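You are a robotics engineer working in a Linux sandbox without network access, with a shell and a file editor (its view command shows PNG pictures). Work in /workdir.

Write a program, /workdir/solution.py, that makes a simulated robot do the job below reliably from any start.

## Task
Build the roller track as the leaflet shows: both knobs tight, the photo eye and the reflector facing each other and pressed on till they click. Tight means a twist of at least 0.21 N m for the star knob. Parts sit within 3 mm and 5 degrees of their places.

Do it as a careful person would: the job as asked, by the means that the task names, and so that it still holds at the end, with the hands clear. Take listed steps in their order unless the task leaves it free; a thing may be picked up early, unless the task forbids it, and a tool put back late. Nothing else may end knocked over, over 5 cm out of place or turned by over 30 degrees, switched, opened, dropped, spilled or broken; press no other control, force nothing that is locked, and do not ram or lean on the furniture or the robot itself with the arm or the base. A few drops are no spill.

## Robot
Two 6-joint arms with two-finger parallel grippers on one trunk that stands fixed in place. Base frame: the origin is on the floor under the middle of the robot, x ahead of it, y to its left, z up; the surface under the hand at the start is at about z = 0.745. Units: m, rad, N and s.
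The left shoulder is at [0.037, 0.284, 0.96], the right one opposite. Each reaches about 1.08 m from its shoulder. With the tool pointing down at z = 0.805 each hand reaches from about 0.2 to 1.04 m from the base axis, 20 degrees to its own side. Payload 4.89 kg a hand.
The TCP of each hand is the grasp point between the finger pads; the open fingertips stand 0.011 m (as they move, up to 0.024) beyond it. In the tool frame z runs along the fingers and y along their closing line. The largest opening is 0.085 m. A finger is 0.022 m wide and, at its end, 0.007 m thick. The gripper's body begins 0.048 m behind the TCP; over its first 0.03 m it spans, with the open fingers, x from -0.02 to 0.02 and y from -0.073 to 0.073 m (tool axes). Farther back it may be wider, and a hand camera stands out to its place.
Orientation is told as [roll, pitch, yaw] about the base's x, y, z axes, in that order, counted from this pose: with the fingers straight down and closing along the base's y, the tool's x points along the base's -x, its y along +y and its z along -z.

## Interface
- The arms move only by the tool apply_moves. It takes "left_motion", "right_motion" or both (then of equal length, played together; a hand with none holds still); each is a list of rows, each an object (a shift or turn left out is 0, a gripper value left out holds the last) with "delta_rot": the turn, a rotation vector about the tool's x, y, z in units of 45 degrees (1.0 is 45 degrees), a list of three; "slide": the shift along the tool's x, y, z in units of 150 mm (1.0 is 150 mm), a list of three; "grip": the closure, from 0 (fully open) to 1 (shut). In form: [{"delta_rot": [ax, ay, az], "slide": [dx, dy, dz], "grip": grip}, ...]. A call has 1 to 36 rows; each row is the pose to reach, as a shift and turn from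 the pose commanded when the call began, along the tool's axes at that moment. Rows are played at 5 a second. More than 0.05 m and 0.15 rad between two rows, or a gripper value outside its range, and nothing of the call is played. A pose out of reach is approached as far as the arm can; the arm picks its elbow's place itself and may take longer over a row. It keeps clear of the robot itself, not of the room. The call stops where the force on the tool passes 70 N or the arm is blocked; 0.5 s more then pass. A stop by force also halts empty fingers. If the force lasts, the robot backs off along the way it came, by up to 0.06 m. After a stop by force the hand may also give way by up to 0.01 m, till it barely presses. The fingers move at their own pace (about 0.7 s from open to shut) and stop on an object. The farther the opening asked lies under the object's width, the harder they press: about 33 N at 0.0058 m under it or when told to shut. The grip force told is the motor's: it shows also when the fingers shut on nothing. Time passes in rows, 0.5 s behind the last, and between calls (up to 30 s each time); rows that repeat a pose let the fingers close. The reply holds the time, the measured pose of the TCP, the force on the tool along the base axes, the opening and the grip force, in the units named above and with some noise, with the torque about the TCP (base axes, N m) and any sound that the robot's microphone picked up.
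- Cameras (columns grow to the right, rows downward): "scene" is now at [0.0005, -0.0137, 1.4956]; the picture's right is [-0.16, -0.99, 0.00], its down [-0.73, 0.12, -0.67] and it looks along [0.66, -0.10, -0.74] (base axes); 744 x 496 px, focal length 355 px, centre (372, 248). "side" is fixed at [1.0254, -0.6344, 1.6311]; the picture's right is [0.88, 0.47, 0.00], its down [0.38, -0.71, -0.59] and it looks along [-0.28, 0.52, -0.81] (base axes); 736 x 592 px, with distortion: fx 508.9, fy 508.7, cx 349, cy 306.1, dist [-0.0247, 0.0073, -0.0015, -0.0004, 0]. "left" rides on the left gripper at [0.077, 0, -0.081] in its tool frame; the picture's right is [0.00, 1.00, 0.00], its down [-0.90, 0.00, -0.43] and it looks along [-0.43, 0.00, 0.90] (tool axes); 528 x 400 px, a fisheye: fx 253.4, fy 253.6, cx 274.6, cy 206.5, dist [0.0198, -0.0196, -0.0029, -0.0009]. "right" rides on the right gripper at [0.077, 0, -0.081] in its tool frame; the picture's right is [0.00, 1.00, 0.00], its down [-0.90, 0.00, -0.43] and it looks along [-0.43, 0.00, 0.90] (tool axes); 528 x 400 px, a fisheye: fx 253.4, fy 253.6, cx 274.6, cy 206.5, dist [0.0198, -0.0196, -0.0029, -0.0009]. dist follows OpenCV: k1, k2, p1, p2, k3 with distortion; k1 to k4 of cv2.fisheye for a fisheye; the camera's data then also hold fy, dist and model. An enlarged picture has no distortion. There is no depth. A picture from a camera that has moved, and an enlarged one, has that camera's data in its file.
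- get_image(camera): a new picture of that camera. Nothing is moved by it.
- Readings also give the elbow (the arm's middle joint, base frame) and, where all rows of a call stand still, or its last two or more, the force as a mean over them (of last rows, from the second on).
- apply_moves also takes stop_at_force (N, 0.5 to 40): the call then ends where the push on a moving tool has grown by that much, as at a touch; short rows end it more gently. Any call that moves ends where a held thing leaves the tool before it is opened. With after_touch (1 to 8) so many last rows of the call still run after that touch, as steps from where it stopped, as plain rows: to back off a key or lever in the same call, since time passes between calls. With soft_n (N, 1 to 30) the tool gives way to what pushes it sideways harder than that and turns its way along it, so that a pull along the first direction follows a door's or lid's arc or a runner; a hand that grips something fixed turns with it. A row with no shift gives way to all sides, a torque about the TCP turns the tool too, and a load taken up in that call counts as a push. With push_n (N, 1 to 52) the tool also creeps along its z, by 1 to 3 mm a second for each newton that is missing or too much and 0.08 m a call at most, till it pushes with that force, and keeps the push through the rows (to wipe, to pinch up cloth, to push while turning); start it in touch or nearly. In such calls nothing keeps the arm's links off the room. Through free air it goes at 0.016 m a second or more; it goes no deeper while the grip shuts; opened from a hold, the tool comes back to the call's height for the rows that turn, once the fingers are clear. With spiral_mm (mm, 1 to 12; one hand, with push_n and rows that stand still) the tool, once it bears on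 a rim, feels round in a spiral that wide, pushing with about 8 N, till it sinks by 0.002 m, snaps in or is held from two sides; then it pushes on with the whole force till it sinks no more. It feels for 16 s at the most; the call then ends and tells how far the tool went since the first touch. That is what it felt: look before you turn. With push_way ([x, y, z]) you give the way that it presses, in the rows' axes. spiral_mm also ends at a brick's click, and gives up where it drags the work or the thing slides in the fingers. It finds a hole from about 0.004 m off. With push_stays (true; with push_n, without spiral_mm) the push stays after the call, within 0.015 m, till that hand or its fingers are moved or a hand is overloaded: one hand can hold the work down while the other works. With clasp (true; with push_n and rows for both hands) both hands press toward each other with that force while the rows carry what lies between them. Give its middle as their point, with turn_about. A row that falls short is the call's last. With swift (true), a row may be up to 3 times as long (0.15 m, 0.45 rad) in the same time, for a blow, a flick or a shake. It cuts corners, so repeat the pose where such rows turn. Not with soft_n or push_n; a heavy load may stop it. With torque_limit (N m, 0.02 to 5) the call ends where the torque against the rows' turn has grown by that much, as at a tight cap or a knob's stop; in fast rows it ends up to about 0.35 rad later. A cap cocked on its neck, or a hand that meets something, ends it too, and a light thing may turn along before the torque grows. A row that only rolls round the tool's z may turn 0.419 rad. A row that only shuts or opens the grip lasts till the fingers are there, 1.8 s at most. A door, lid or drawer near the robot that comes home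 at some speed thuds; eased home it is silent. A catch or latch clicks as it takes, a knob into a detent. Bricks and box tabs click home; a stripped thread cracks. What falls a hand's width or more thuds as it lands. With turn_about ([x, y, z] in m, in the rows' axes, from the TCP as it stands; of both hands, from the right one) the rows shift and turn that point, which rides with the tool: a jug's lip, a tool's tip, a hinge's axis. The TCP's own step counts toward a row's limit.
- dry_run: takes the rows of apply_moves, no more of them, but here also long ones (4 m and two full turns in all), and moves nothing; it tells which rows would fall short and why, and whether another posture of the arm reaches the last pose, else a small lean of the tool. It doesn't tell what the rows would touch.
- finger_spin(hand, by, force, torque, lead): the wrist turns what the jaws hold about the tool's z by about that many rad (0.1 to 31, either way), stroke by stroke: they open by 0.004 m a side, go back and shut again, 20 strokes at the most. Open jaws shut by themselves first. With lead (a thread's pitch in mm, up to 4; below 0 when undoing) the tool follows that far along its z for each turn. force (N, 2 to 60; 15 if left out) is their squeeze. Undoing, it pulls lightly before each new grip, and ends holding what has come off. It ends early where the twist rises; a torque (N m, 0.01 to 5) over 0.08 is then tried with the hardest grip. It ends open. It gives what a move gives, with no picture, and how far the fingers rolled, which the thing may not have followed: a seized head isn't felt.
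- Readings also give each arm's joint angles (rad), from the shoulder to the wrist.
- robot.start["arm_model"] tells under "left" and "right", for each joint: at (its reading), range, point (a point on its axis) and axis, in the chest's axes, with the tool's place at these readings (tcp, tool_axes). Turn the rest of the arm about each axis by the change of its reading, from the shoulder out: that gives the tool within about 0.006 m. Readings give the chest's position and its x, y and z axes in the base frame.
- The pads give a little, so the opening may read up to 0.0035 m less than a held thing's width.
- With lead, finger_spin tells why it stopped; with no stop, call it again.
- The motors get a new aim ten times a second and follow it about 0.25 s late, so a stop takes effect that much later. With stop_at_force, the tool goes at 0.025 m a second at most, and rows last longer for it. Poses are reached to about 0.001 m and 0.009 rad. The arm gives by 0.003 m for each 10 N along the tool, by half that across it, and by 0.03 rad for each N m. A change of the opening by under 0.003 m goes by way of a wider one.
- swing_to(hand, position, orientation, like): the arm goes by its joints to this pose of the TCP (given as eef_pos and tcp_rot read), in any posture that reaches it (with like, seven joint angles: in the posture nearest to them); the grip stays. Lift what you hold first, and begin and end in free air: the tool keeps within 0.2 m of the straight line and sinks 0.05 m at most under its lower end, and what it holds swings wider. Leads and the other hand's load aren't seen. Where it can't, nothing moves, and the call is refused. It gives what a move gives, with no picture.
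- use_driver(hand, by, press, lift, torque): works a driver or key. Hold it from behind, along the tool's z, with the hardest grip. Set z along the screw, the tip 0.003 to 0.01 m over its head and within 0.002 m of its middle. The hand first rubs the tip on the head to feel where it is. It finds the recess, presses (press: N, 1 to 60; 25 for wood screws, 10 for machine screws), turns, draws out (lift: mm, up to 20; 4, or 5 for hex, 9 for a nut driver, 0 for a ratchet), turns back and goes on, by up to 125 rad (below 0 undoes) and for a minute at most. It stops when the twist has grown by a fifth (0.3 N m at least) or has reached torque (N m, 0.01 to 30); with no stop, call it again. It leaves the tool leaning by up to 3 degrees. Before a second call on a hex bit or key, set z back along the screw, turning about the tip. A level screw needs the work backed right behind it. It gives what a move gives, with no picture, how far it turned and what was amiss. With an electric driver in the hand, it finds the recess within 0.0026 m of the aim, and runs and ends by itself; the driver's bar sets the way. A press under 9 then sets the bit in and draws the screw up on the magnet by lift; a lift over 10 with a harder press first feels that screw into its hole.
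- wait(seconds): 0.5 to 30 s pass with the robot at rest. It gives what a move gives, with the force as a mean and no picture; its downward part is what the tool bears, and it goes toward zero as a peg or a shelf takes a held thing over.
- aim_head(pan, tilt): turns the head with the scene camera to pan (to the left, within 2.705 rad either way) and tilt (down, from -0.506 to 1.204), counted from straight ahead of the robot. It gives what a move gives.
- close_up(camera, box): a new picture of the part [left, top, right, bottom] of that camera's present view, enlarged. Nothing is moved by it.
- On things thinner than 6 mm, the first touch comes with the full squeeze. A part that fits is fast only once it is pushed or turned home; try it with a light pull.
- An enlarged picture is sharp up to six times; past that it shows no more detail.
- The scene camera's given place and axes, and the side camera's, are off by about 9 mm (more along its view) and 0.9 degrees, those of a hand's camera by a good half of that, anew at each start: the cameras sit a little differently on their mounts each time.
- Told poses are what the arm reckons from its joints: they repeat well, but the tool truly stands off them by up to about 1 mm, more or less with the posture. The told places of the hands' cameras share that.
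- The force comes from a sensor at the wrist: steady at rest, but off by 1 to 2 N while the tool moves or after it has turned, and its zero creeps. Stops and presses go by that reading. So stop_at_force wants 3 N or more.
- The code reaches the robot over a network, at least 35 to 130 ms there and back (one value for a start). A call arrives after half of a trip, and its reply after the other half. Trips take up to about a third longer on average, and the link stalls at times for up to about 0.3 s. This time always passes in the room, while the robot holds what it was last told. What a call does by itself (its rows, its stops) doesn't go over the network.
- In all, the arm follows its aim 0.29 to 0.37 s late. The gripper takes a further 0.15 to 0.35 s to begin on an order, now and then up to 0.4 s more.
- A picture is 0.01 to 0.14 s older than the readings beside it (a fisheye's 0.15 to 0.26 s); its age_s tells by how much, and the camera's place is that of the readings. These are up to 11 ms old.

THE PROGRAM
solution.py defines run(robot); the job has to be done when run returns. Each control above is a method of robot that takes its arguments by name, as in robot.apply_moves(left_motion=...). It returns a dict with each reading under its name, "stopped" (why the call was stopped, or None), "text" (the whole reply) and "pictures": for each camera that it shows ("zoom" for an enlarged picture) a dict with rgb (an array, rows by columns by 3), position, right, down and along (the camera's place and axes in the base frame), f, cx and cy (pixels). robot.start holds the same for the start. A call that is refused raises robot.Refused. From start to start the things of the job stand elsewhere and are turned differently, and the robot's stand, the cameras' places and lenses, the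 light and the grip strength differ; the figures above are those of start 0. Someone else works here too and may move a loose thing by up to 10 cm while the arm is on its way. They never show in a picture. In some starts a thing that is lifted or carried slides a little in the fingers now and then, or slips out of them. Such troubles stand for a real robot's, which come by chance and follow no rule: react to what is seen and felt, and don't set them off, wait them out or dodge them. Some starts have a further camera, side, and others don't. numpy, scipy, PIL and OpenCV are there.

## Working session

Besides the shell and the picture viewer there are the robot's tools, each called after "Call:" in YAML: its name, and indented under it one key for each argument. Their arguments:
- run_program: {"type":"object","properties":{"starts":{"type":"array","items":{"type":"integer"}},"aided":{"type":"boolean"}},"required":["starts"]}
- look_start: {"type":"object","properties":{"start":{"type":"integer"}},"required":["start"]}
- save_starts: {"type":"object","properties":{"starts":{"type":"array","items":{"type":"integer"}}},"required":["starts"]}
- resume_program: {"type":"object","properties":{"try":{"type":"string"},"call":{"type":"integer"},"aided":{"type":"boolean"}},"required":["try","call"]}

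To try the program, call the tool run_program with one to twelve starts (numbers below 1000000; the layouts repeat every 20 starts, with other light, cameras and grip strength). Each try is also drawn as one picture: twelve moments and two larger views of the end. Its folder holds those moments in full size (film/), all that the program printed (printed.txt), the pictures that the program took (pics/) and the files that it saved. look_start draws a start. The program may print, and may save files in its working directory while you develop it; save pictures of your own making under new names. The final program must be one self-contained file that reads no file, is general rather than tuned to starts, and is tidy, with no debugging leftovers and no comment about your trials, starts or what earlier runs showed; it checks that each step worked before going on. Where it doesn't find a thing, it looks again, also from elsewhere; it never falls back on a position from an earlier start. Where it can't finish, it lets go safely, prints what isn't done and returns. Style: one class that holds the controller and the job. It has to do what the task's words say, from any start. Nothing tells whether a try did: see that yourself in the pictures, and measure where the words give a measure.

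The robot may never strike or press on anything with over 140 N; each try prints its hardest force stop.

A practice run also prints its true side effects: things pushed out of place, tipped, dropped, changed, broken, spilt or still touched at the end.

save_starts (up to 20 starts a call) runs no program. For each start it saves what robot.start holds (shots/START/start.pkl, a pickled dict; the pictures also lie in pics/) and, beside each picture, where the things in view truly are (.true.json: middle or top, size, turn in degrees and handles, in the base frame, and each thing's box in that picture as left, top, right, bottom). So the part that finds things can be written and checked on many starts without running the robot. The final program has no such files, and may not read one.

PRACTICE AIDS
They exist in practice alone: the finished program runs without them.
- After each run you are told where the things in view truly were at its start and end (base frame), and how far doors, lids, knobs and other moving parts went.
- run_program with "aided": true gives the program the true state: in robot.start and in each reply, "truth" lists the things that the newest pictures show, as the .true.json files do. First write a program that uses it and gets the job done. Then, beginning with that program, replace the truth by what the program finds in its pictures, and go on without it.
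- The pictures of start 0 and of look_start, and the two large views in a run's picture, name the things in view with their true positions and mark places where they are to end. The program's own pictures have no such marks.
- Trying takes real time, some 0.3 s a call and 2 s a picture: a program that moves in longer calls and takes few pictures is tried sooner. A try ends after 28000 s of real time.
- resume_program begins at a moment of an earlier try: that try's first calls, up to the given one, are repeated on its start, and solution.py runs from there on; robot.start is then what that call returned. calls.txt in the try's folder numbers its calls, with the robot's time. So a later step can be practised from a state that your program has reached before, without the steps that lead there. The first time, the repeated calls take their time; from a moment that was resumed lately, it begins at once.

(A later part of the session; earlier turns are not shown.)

View /workdir/runs/002_start0/pics/001_zoom.png

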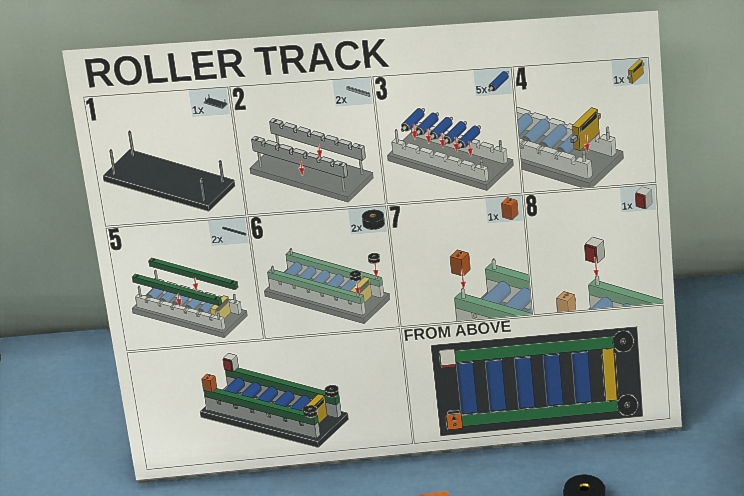

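View /workdir/runs/002_start0/pics/002_zoom.png

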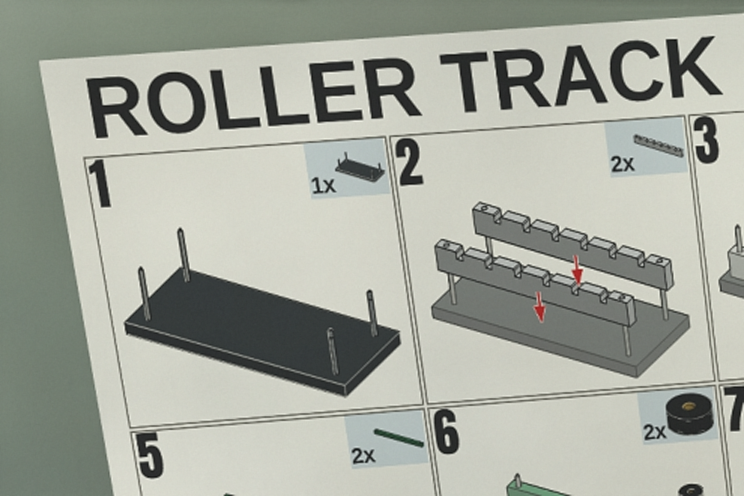

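View /workdir/runs/002_start0/pics/006_zoom.png

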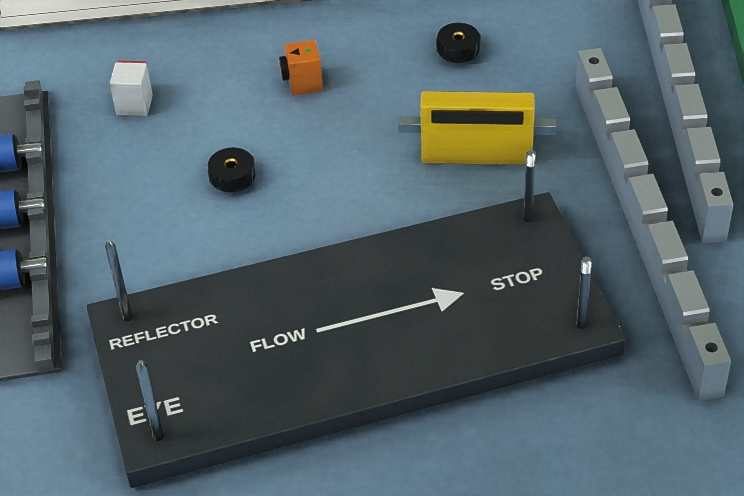

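View /workdir/runs/002_start0/film.png

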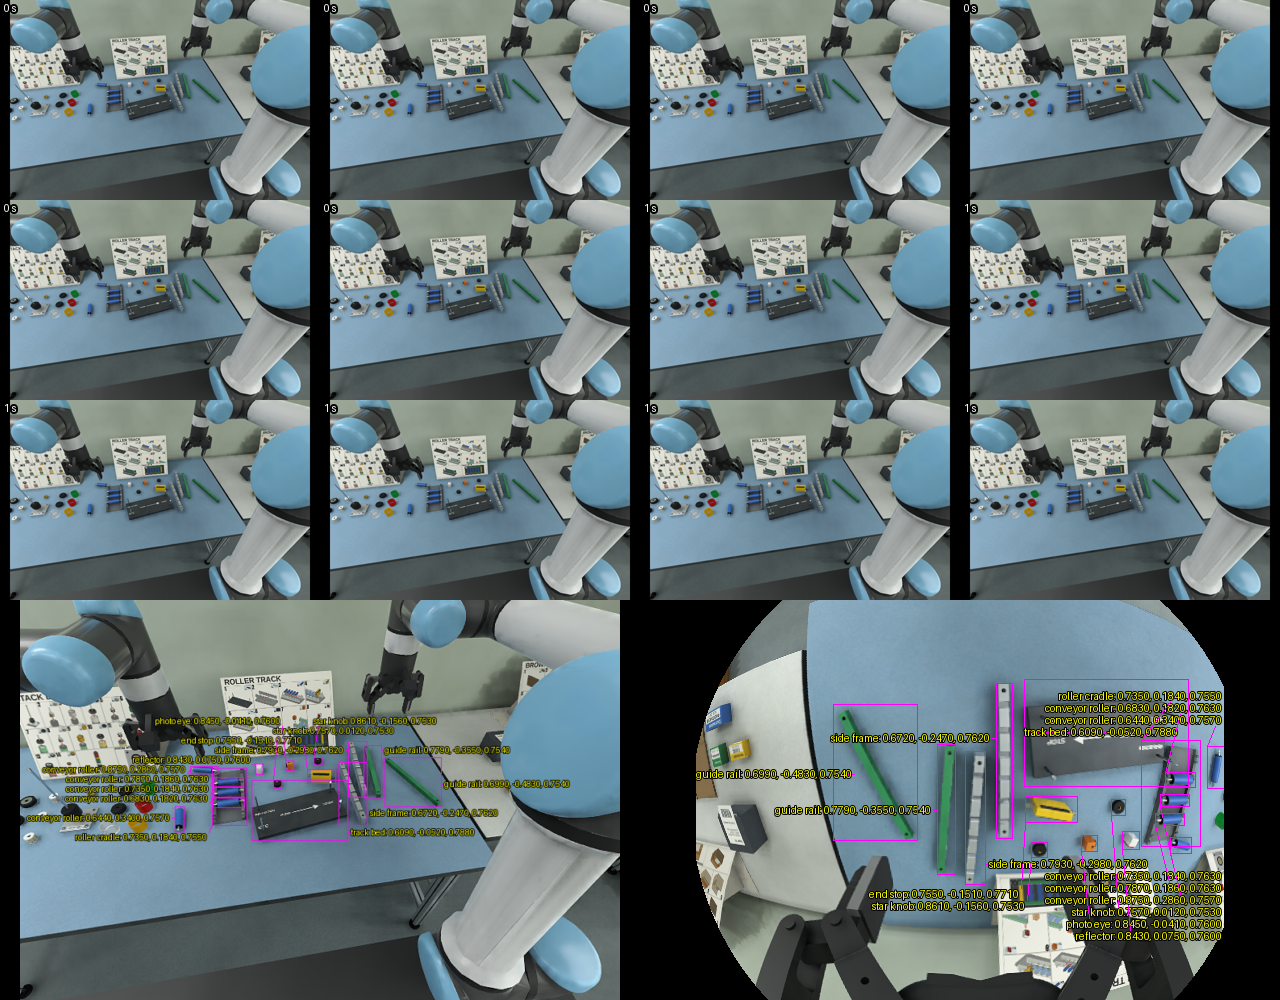

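View /workdir/runs/002_start0/pics/003_zoom.png

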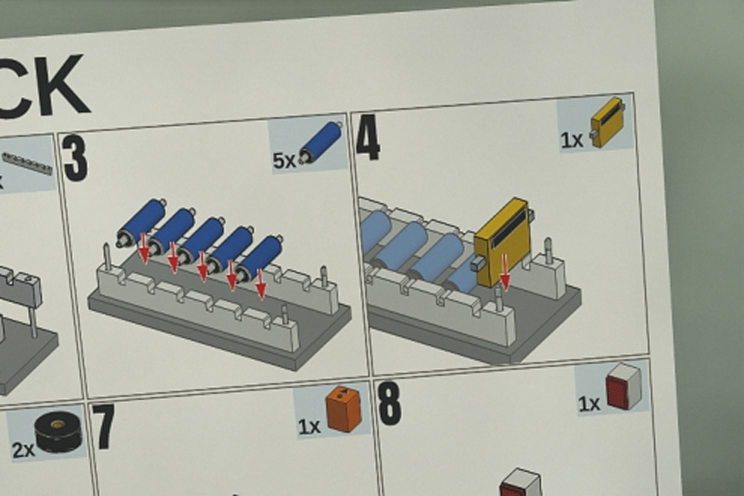

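View /workdir/runs/002_start0/pics/004_zoom.png

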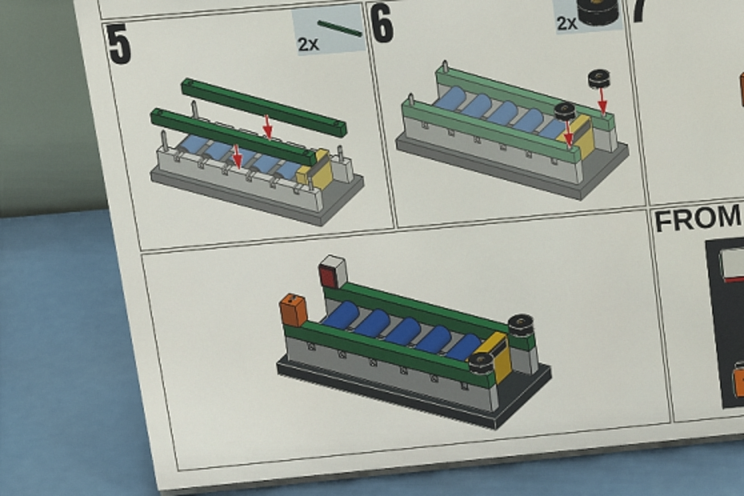

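View /workdir/runs/002_start0/pics/005_zoom.png

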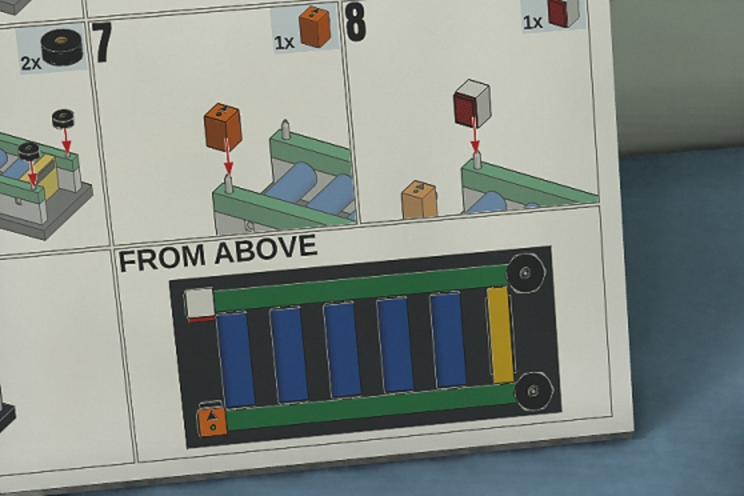

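View /workdir/runs/002_start0/pics/007_zoom.png

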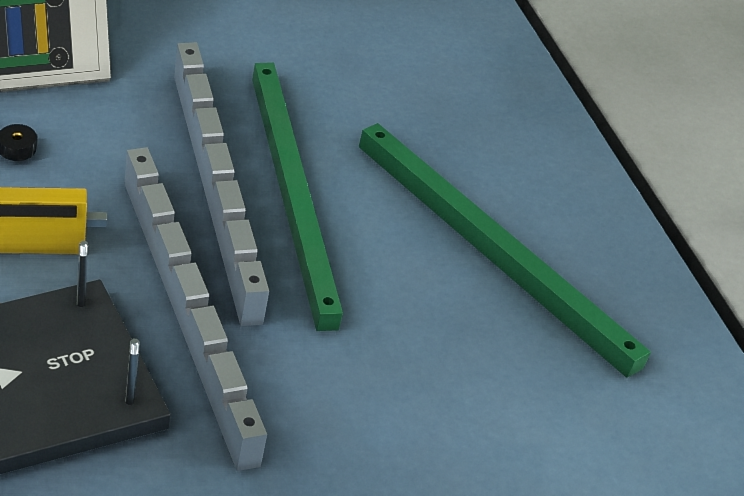

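View /workdir/runs/002_start0/pics/008_zoom.png

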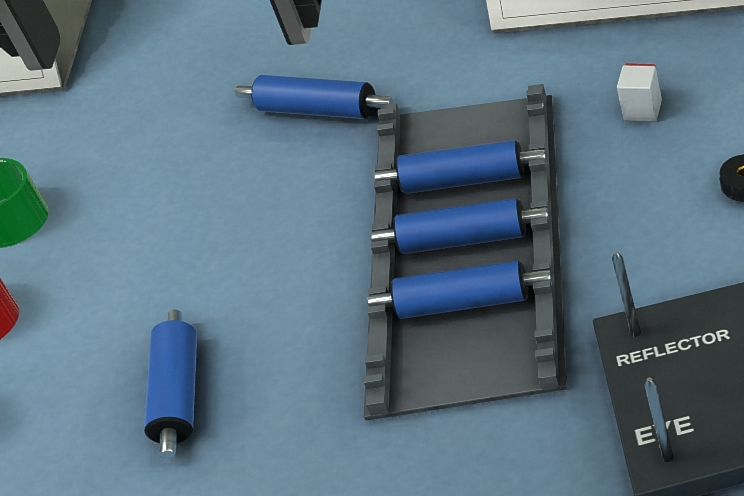

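View /workdir/runs/002_start0/pics/010_zoom.png

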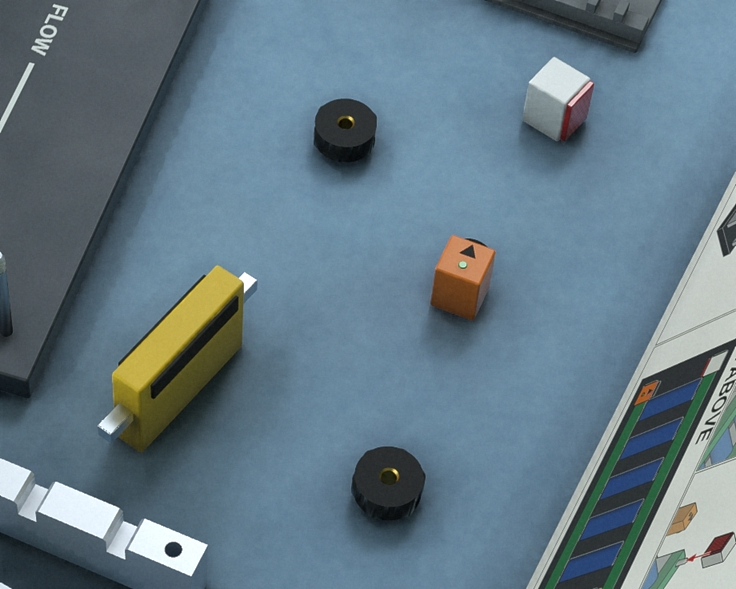

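View /workdir/runs/002_start0/pics/013_zoom.png

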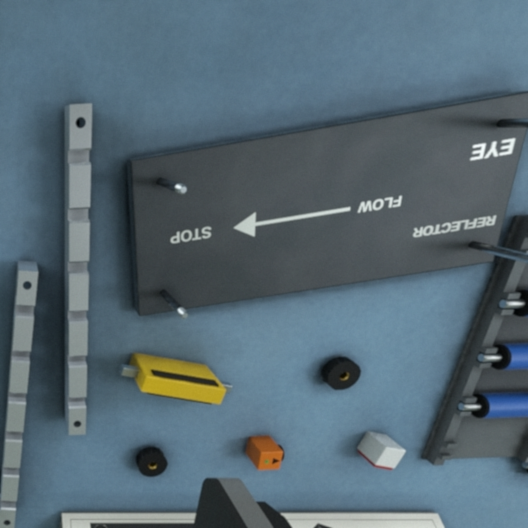

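```bash
cd /workdir && cat > /tmp/lay.py <<'EOF'
import json,pickle,glob
import numpy as np
for s in range(20):
    d=pickle.load(open(f'shots/{s}/start.pkl','rb'))
    things={}
    for f in glob.glob(f'shots/{s}/pics/*.true.json'):
        for t in json.load(open(f))['things']:
            things[(t['name'],tuple(t['centre']))]=t
    print('START',s,list(d['pictures']),d['left_eef_pos'],d['right_eef_pos'],d['head pan, tilt'],d['chest position'])
    print('   '+'; '.join(f"{t['name'].split()[-1]} {t['centre'][0]:.2f},{t['centre'][1]:.2f},{t['centre'][2]:.3f} y{t['yaw']:.0f}"+(f" t{t['tilt']}" if t['tilt'] else '') for k,t in sorted(things.items())))
EOF
python3 /tmp/lay.py
python3 - <<'EOF'
import cv2,numpy as np
for part in range(2):
    ims=[]
    for s in range(part*10,part*10+10):
        im=cv2.imread(f'/workdir/shots/{s}/pics/000_scene.png')
        im=cv2.resize(im,(600,400))
        cv2.putText(im,str(s),(5,390),0,1,(0,255,255),2)
        ims.append(im)
    ims+= [np.zeros_like(ims[0])]*2
    cv2.imwrite(f'/tmp/m{part}.png',np.vstack([np.hstack(ims[i:i+3]) for i in range(0,12,3)]))
EOF
```

```text
START 0 ['scene', 'right', 'left', 'side'] [0.5215, 0.2051, 1.1007] [0.6283, -0.3046, 1.105] [-0.157, 0.834] [0.0001, -0.0001, 0.9601]
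   roller 0.64,0.34,0.757 y-84 t4; roller 0.68,0.18,0.763 y2; roller 0.73,0.18,0.763 y2; roller 0.79,0.19,0.763 y2; roller 0.88,0.29,0.757 y165 t26; stop 0.76,-0.15,0.771 y-10; rail 0.70,-0.48,0.754 y-158; rail 0.78,-0.35,0.754 y-6; eye 0.84,-0.04,0.760 y4; reflector 0.84,0.07,0.760 y78; cradle 0.73,0.18,0.755 y-88; frame 0.67,-0.25,0.762 y3; frame 0.79,-0.30,0.762 y-4; knob 0.76,0.01,0.753 y167; knob 0.86,-0.16,0.753 y152; bed 0.61,-0.05,0.788 y-80
START 1 ['scene', 'right', 'left', 'side'] [0.578, 0.2351, 1.1062] [0.5399, -0.1529, 1.0109] [0.058, 0.935] [0.0003, -0.0002, 0.96]
   roller 0.44,0.17,0.757 y-81 t26; roller 0.45,0.10,0.757 y53 t26; roller 0.55,0.45,0.757 y71 t21; roller 0.63,0.06,0.757 y37 t4; roller 0.81,0.17,0.760 y9 t5; stop 0.77,-0.06,0.771 y-147; rail 0.62,-0.30,0.754 y0; rail 0.66,-0.37,0.754 y-6; eye 0.54,0.16,0.760 y-31; reflector 0.96,0.28,0.760 y127; cradle 0.69,0.26,0.755 y-90; frame 0.67,-0.25,0.762 y0; frame 0.69,-0.46,0.762 y165; knob 0.74,0.08,0.753 y-42; knob 0.80,0.07,0.753 y160; bed 0.49,-0.11,0.788 y9
START 2 ['scene', 'right', 'left', 'side'] [0.5647, 0.455, 1.1172] [0.5929, -0.1771, 1.0764] [0.091, 0.972] [0.0001, 0.0001, 0.9601]
   roller 0.28,0.41,0.757 y153 t20; roller 0.41,0.19,0.757 y-177 t4; roller 0.52,0.46,0.757 y-101 t26; roller 0.59,0.31,0.763 y0; roller 0.69,0.31,0.763 y0; stop 0.63,0.16,0.771 y-106; rail 0.56,-0.23,0.754 y3; rail 0.58,-0.38,0.754 y170; eye 0.64,-0.05,0.760 y-109; lens 0.57,0.56,0.761 y-90; reflector 0.74,0.15,0.760 y-28; frame 0.58,-0.13,0.762 y6; frame 0.62,-0.19,0.762 y1; knob 0.65,0.02,0.753 y-143; knob 0.76,0.33,0.753 y17; bed 0.43,0.03,0.788 y7
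START 3 ['scene', 'right', 'left', 'side'] [0.6666, 0.3579, 1.0678] [0.5505, -0.1057, 1.1105] [-0.045, 0.951] [0.0001, -0.0001, 0.9602]
   roller 0.32,0.14,0.757 y113 t4; roller 0.39,0.30,0.759 y68 t5; roller 0.57,0.29,0.761 y59 t4; roller 0.77,0.38,0.757 y119 t26; roller 0.79,0.28,0.757 y80 t26; stop 0.65,0.03,0.771 y6; lens 0.65,0.52,0.761 y-90; rail 0.55,-0.30,0.754 y-180; rail 0.71,-0.44,0.754 y135; eye 0.66,0.13,0.760 y32; reflector 0.41,0.13,0.760 y118; frame 0.56,-0.24,0.762 y-2; frame 0.58,-0.20,0.762 y1; knob 0.64,-0.09,0.753 y-58; knob 0.71,0.03,0.753 y10; bed 0.52,-0.01,0.788 y-89
START 4 ['scene', 'right', 'left', 'side'] [0.5764, 0.1481, 1.0112] [0.4929, -0.3625, 1.0088] [-0.117, 0.923] [-0.0, 0.0, 0.9601]
   roller 0.36,0.03,0.757 y-120 t24; roller 0.58,0.35,0.757 y12 t4; roller 0.74,0.06,0.757 y-160 t26; roller 0.74,0.20,0.763 y0; roller 0.82,0.21,0.760 y85 t7; stop 0.79,-0.06,0.771 y98; rail 0.62,-0.39,0.754 y2; rail 0.71,-0.33,0.754 y-4; eye 0.73,0.30,0.760 y18; reflector 0.46,0.03,0.760 y-119; cradle 0.69,0.20,0.755 y-90; frame 0.71,-0.24,0.762 y0; frame 0.75,-0.28,0.762 y-2; knob 0.65,-0.48,0.753 y-99; knob 0.76,-0.13,0.753 y24; bed 0.61,-0.04,0.788 y-92
START 5 ['scene', 'right', 'left', 'side'] [0.5856, 0.3726, 1.0959] [0.6725, -0.2278, 1.0434] [-0.03, 0.892] [-0.0001, -0.0001, 0.96]
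   roller 0.42,0.14,0.757 y-144 t24; roller 0.45,0.33,0.757 y161 t26; roller 0.55,0.31,0.757 y-2 t4; roller 0.65,0.23,0.757 y-94 t4; roller 0.87,0.41,0.757 y99 t26; stop 0.77,0.18,0.771 y21; rail 0.60,-0.17,0.754 y180; rail 0.71,-0.39,0.754 y-4; eye 0.82,-0.09,0.760 y29; reflector 0.81,0.00,0.760 y-172; cradle 0.69,0.31,0.755 y-90; frame 0.70,-0.14,0.762 y0; frame 0.71,-0.27,0.762 y160; knob 0.80,0.07,0.753 y-139; knob 0.84,0.22,0.753 y-84; bed 0.64,0.04,0.788 y89
START 6 ['scene', 'right', 'left', 'side'] [0.6217, 0.339, 1.0506] [0.6117, -0.1882, 1.0073] [-0.021, 0.953] [-0.0001, 0.0001, 0.96]
   roller 0.32,0.26,0.757 y-154 t4; roller 0.59,0.31,0.763 y0; roller 0.64,0.31,0.763 y0; roller 0.72,0.28,0.757 y180 t10; roller 0.74,0.39,0.757 y115 t4; stop 0.71,0.06,0.771 y44; rail 0.66,-0.37,0.754 y171; rail 0.69,-0.26,0.754 y0; eye 0.39,0.21,0.760 y-153; reflector 0.67,0.21,0.760 y15; cradle 0.59,0.31,0.755 y-90; frame 0.58,-0.20,0.762 y-2; frame 0.60,-0.15,0.762 y1; knob 0.69,-0.10,0.753 y158; knob 0.73,-0.03,0.753 y53; bed 0.54,0.06,0.788 y81
START 7 ['scene', 'right', 'left', 'side'] [0.5142, 0.2239, 1.1114] [0.6571, -0.2771, 1.0163] [0.017, 0.946] [0.0, 0.0001, 0.96]
   roller 0.31,0.29,0.757 y-162 t23; roller 0.56,0.13,0.757 y-101 t4; roller 0.59,0.24,0.761 y106 t4; roller 0.64,0.37,0.757 y81 t26; roller 0.74,0.26,0.763 y0; stop 0.70,0.09,0.771 y84; rail 0.60,-0.28,0.754 y5; rail 0.62,-0.39,0.754 y160; eye 0.81,0.29,0.760 y-90; reflector 0.68,0.15,0.760 y-1; cradle 0.64,0.26,0.755 y-90; frame 0.58,-0.23,0.762 y-1; frame 0.67,-0.19,0.762 y-2; knob 0.67,-0.09,0.753 y-107; knob 0.79,-0.06,0.753 y83; bed 0.46,-0.03,0.788 y-159
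START 8 ['scene', 'right', 'left', 'side'] [0.5847, 0.1828, 1.0562] [0.6673, -0.4074, 1.011] [-0.086, 0.941] [0.0001, 0.0001, 0.9601]
   roller 0.36,0.19,0.757 y59 t4; roller 0.47,0.38,0.757 y152 t22; roller 0.53,0.21,0.763 y0; roller 0.64,0.21,0.763 y0; roller 0.72,-0.03,0.757 y-171 t26; stop 0.40,-0.08,0.771 y159; rail 0.55,-0.47,0.754 y154; rail 0.66,-0.35,0.754 y-1; eye 0.69,0.09,0.760 y-136; reflector 0.74,0.14,0.760 y-22; cradle 0.59,0.21,0.755 y-90; frame 0.59,-0.24,0.762 y4; frame 0.64,-0.29,0.762 y4; knob 0.67,0.01,0.753 y21; knob 0.73,-0.18,0.753 y-87; bed 0.56,-0.03,0.788 y-89
START 9 ['scene', 'right', 'left', 'side'] [0.5918, 0.3026, 1.0482] [0.6825, -0.2756, 1.0525] [-0.054, 0.923] [-0.0, 0.0001, 0.96]
   roller 0.41,0.19,0.757 y176 t4; roller 0.58,0.21,0.763 y0; roller 0.69,0.21,0.761 y-82 t4; roller 0.83,0.26,0.757 y-64 t109; roller 0.85,0.30,0.757 y-45 t26; stop 0.77,0.06,0.771 y-177; rail 0.63,-0.36,0.754 y0; rail 0.63,-0.43,0.754 y164; eye 0.66,0.34,0.760 y67; reflector 0.66,-0.02,0.760 y62; cradle 0.64,0.21,0.755 y-90; frame 0.61,-0.30,0.762 y-1; frame 0.64,-0.24,0.762 y177; knob 0.68,-0.12,0.753 y34; knob 0.71,0.09,0.753 y54; bed 0.46,-0.04,0.788 y49
START 10 ['scene', 'right', 'left', 'side'] [0.6116, 0.2495, 1.0999] [0.6495, -0.2773, 1.0183] [-0.063, 0.986] [0.0001, 0.0002, 0.96]
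   roller 0.37,0.22,0.757 y6 t23; roller 0.49,0.08,0.757 y-120 t4; roller 0.53,0.21,0.763 y0; roller 0.63,0.34,0.757 y-42 t26; roller 0.64,0.23,0.761 y-102 t4; stop 0.74,0.15,0.771 y-5; rail 0.50,-0.37,0.754 y-2; rail 0.64,-0.44,0.754 y15; eye 0.33,0.07,0.760 y175; reflector 0.59,0.03,0.760 y54; cradle 0.59,0.21,0.755 y-90; frame 0.58,-0.30,0.762 y-178; frame 0.60,-0.23,0.762 y3; knob 0.67,-0.01,0.753 y61; knob 0.68,-0.16,0.753 y-136; bed 0.41,-0.10,0.788 y-7
START 11 ['scene', 'right', 'left', 'side'] [0.6708, 0.3165, 1.0071] [0.5328, -0.315, 1.0168] [-0.07, 0.963] [0.0001, -0.0001, 0.9601]
   roller 0.32,0.02,0.757 y-125 t4; roller 0.46,0.06,0.757 y157 t176; roller 0.60,0.20,0.763 y-5; roller 0.65,0.20,0.763 y-5; roller 0.73,0.20,0.760 y122 t5; stop 0.69,-0.04,0.771 y72; lens 0.65,0.41,0.761 y-90; rail 0.51,-0.39,0.754 y0; rail 0.62,-0.46,0.754 y177; eye 0.73,0.03,0.760 y97; reflector 0.67,-0.14,0.760 y-50; frame 0.57,-0.29,0.762 y-5; frame 0.60,-0.34,0.762 y0; knob 0.39,-0.08,0.753 y160; knob 0.67,0.06,0.753 y-123; bed 0.54,-0.09,0.788 y-90
START 12 ['scene', 'right', 'left', 'side'] [0.4702, 0.4105, 1.0767] [0.5567, -0.0632, 1.0096] [0.237, 0.963] [0.0001, 0.0001, 0.9599]
   roller 0.29,0.31,0.757 y-82 t26; roller 0.33,0.51,0.757 y92 t31; roller 0.52,0.23,0.757 y-174 t26; roller 0.61,0.49,0.757 y96 t4; roller 0.69,0.36,0.763 y0; stop 0.70,0.12,0.771 y-16; rail 0.67,-0.31,0.754 y161; rail 0.75,-0.20,0.754 y-5; eye 0.74,0.45,0.760 y-23; reflector 0.64,0.09,0.760 y141; cradle 0.59,0.36,0.755 y-90; frame 0.58,-0.14,0.762 y-177; frame 0.58,-0.06,0.762 y5; knob 0.62,0.01,0.753 y-90; knob 0.65,0.25,0.753 y-31; bed 0.43,0.06,0.788 y-175
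START 13 ['scene', 'right', 'left', 'side'] [0.5164, 0.2183, 1.0751] [0.6302, -0.2131, 1.0891] [0.059, 0.853] [0.0001, -0.0001, 0.9598]
   roller 0.48,0.34,0.757 y-131 t4; roller 0.51,0.29,0.757 y-97 t161; roller 0.67,0.40,0.760 y163 t6; roller 0.79,0.31,0.763 y0; roller 0.87,0.13,0.757 y-4 t26; stop 0.81,0.04,0.771 y-4; rail 0.76,-0.23,0.754 y2; rail 0.78,-0.32,0.754 y-15; eye 0.55,0.09,0.760 y-171; reflector 0.80,0.46,0.760 y-44; cradle 0.74,0.31,0.755 y-90; frame 0.63,-0.14,0.762 y-175; frame 0.77,-0.19,0.762 y2; knob 0.55,0.14,0.753 y97; knob 0.85,-0.06,0.753 y-95; bed 0.70,0.05,0.788 y-91
START 14 ['scene', 'right', 'left', 'side'] [0.5811, 0.3894, 1.1078] [0.557, -0.0642, 1.0608] [0.079, 0.904] [-0.0001, -0.0001, 0.9602]
   roller 0.36,0.32,0.757 y8 t4; roller 0.55,0.35,0.763 y0; roller 0.59,0.43,0.757 y-118 t64; roller 0.60,0.35,0.763 y0; roller 0.65,0.35,0.763 y0; stop 0.74,0.13,0.771 y8; rail 0.59,-0.23,0.754 y-179; rail 0.60,-0.19,0.754 y0; eye 0.83,0.38,0.760 y-38; reflector 0.40,0.10,0.760 y-92; cradle 0.60,0.35,0.755 y-90; frame 0.57,-0.35,0.762 y180; frame 0.61,-0.13,0.762 y5; knob 0.68,0.08,0.753 y-8; knob 0.70,-0.01,0.753 y170; bed 0.56,0.11,0.788 y-95
START 15 ['scene', 'right', 'left', 'side'] [0.5164, 0.2945, 1.0273] [0.5391, -0.1534, 1.0527] [-0.091, 0.948] [0.0, 0.0, 0.9602]
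   roller 0.36,0.29,0.757 y-7 t4; roller 0.47,0.26,0.763 y-12; roller 0.52,0.25,0.763 y-12; roller 0.62,0.23,0.763 y-12; roller 0.67,0.22,0.763 y-12; stop 0.68,0.01,0.771 y73; rail 0.54,-0.41,0.754 y0; rail 0.63,-0.29,0.754 y10; eye 0.37,-0.00,0.760 y106; reflector 0.75,0.28,0.760 y68; cradle 0.57,0.24,0.755 y-102; frame 0.58,-0.23,0.762 y2; frame 0.64,-0.51,0.762 y-163; knob 0.64,-0.07,0.753 y-18; knob 0.69,0.07,0.753 y-83; bed 0.51,-0.03,0.788 y-86
START 16 ['scene', 'right', 'left', 'side'] [0.5752, 0.2551, 1.0504] [0.6284, -0.2753, 1.1004] [-0.136, 0.874] [-0.0002, -0.0001, 0.96]
   roller 0.45,0.21,0.757 y-170 t4; roller 0.55,0.22,0.763 y176; roller 0.68,0.21,0.763 y-2; roller 0.71,-0.08,0.757 y136 t112; roller 0.85,0.26,0.757 y150 t26; stop 0.78,-0.05,0.771 y-25; rail 0.56,-0.43,0.754 y-6; rail 0.71,-0.51,0.754 y-168; eye 0.76,0.08,0.760 y-27; reflector 0.71,0.07,0.760 y-149; cradle 0.63,0.21,0.755 y-92; frame 0.64,-0.24,0.762 y-1; frame 0.66,-0.33,0.762 y-177; knob 0.62,-0.19,0.753 y75; knob 0.72,-0.17,0.753 y-173; bed 0.49,-0.04,0.788 y-92
START 17 ['scene', 'right', 'left', 'side'] [0.6494, 0.1918, 1.0763] [0.5092, -0.2352, 1.0942] [-0.218, 0.969] [-0.0001, 0.0, 0.9598]
   roller 0.32,0.12,0.757 y-110 t26; roller 0.41,0.03,0.757 y70 t4; roller 0.42,0.18,0.757 y-45 t61; roller 0.65,0.16,0.761 y-60 t4; roller 0.70,0.28,0.757 y28 t26; stop 0.58,0.05,0.771 y70; rail 0.51,-0.55,0.754 y137; rail 0.60,-0.36,0.754 y-178; eye 0.73,0.04,0.760 y109; reflector 0.72,-0.09,0.760 y-17; cradle 0.59,0.16,0.755 y-90; frame 0.52,-0.26,0.762 y4; frame 0.68,-0.32,0.762 y0; knob 0.63,-0.15,0.753 y-52; knob 0.71,-0.18,0.753 y56; bed 0.41,-0.11,0.788 y-174
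START 18 ['scene', 'right', 'left', 'side'] [0.5188, 0.2124, 1.1043] [0.7016, -0.3021, 1.0229] [-0.11, 0.902] [-0.0001, 0.0001, 0.9602]
   roller 0.37,-0.04,0.757 y-160 t25; roller 0.54,0.28,0.757 y-85 t4; roller 0.69,0.21,0.763 y0; roller 0.82,0.13,0.757 y-45 t26; roller 0.92,0.26,0.757 y-19 t26; stop 0.81,0.04,0.771 y105; rail 0.69,-0.35,0.754 y1; rail 0.73,-0.42,0.754 y176; eye 0.84,-0.13,0.760 y-46; reflector 0.71,0.31,0.760 y-69; cradle 0.69,0.21,0.755 y-90; frame 0.71,-0.23,0.762 y4; frame 0.74,-0.30,0.762 y-4; knob 0.77,-0.15,0.753 y44; knob 0.80,-0.06,0.753 y164; bed 0.66,-0.03,0.788 y-90
START 19 ['scene', 'right', 'left', 'side'] [0.5157, 0.2198, 1.0814] [0.5267, -0.1921, 1.0593] [-0.052, 0.946] [-0.0002, -0.0, 0.96]
   roller 0.34,0.24,0.757 y-126 t4; roller 0.53,0.26,0.763 y0; roller 0.64,0.26,0.763 y0; roller 0.69,0.08,0.757 y-65 t153; roller 0.78,0.33,0.757 y-37 t26; stop 0.69,-0.02,0.771 y-70; rail 0.43,-0.40,0.754 y45; rail 0.69,-0.28,0.754 y-176; eye 0.73,-0.15,0.760 y-173; reflector 0.45,0.11,0.760 y88; cradle 0.59,0.26,0.755 y-90; frame 0.55,-0.19,0.762 y-179; frame 0.60,-0.24,0.762 y0; knob 0.69,-0.11,0.753 y-178; knob 0.73,0.13,0.753 y22; bed 0.54,0.01,0.788 y-91
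```

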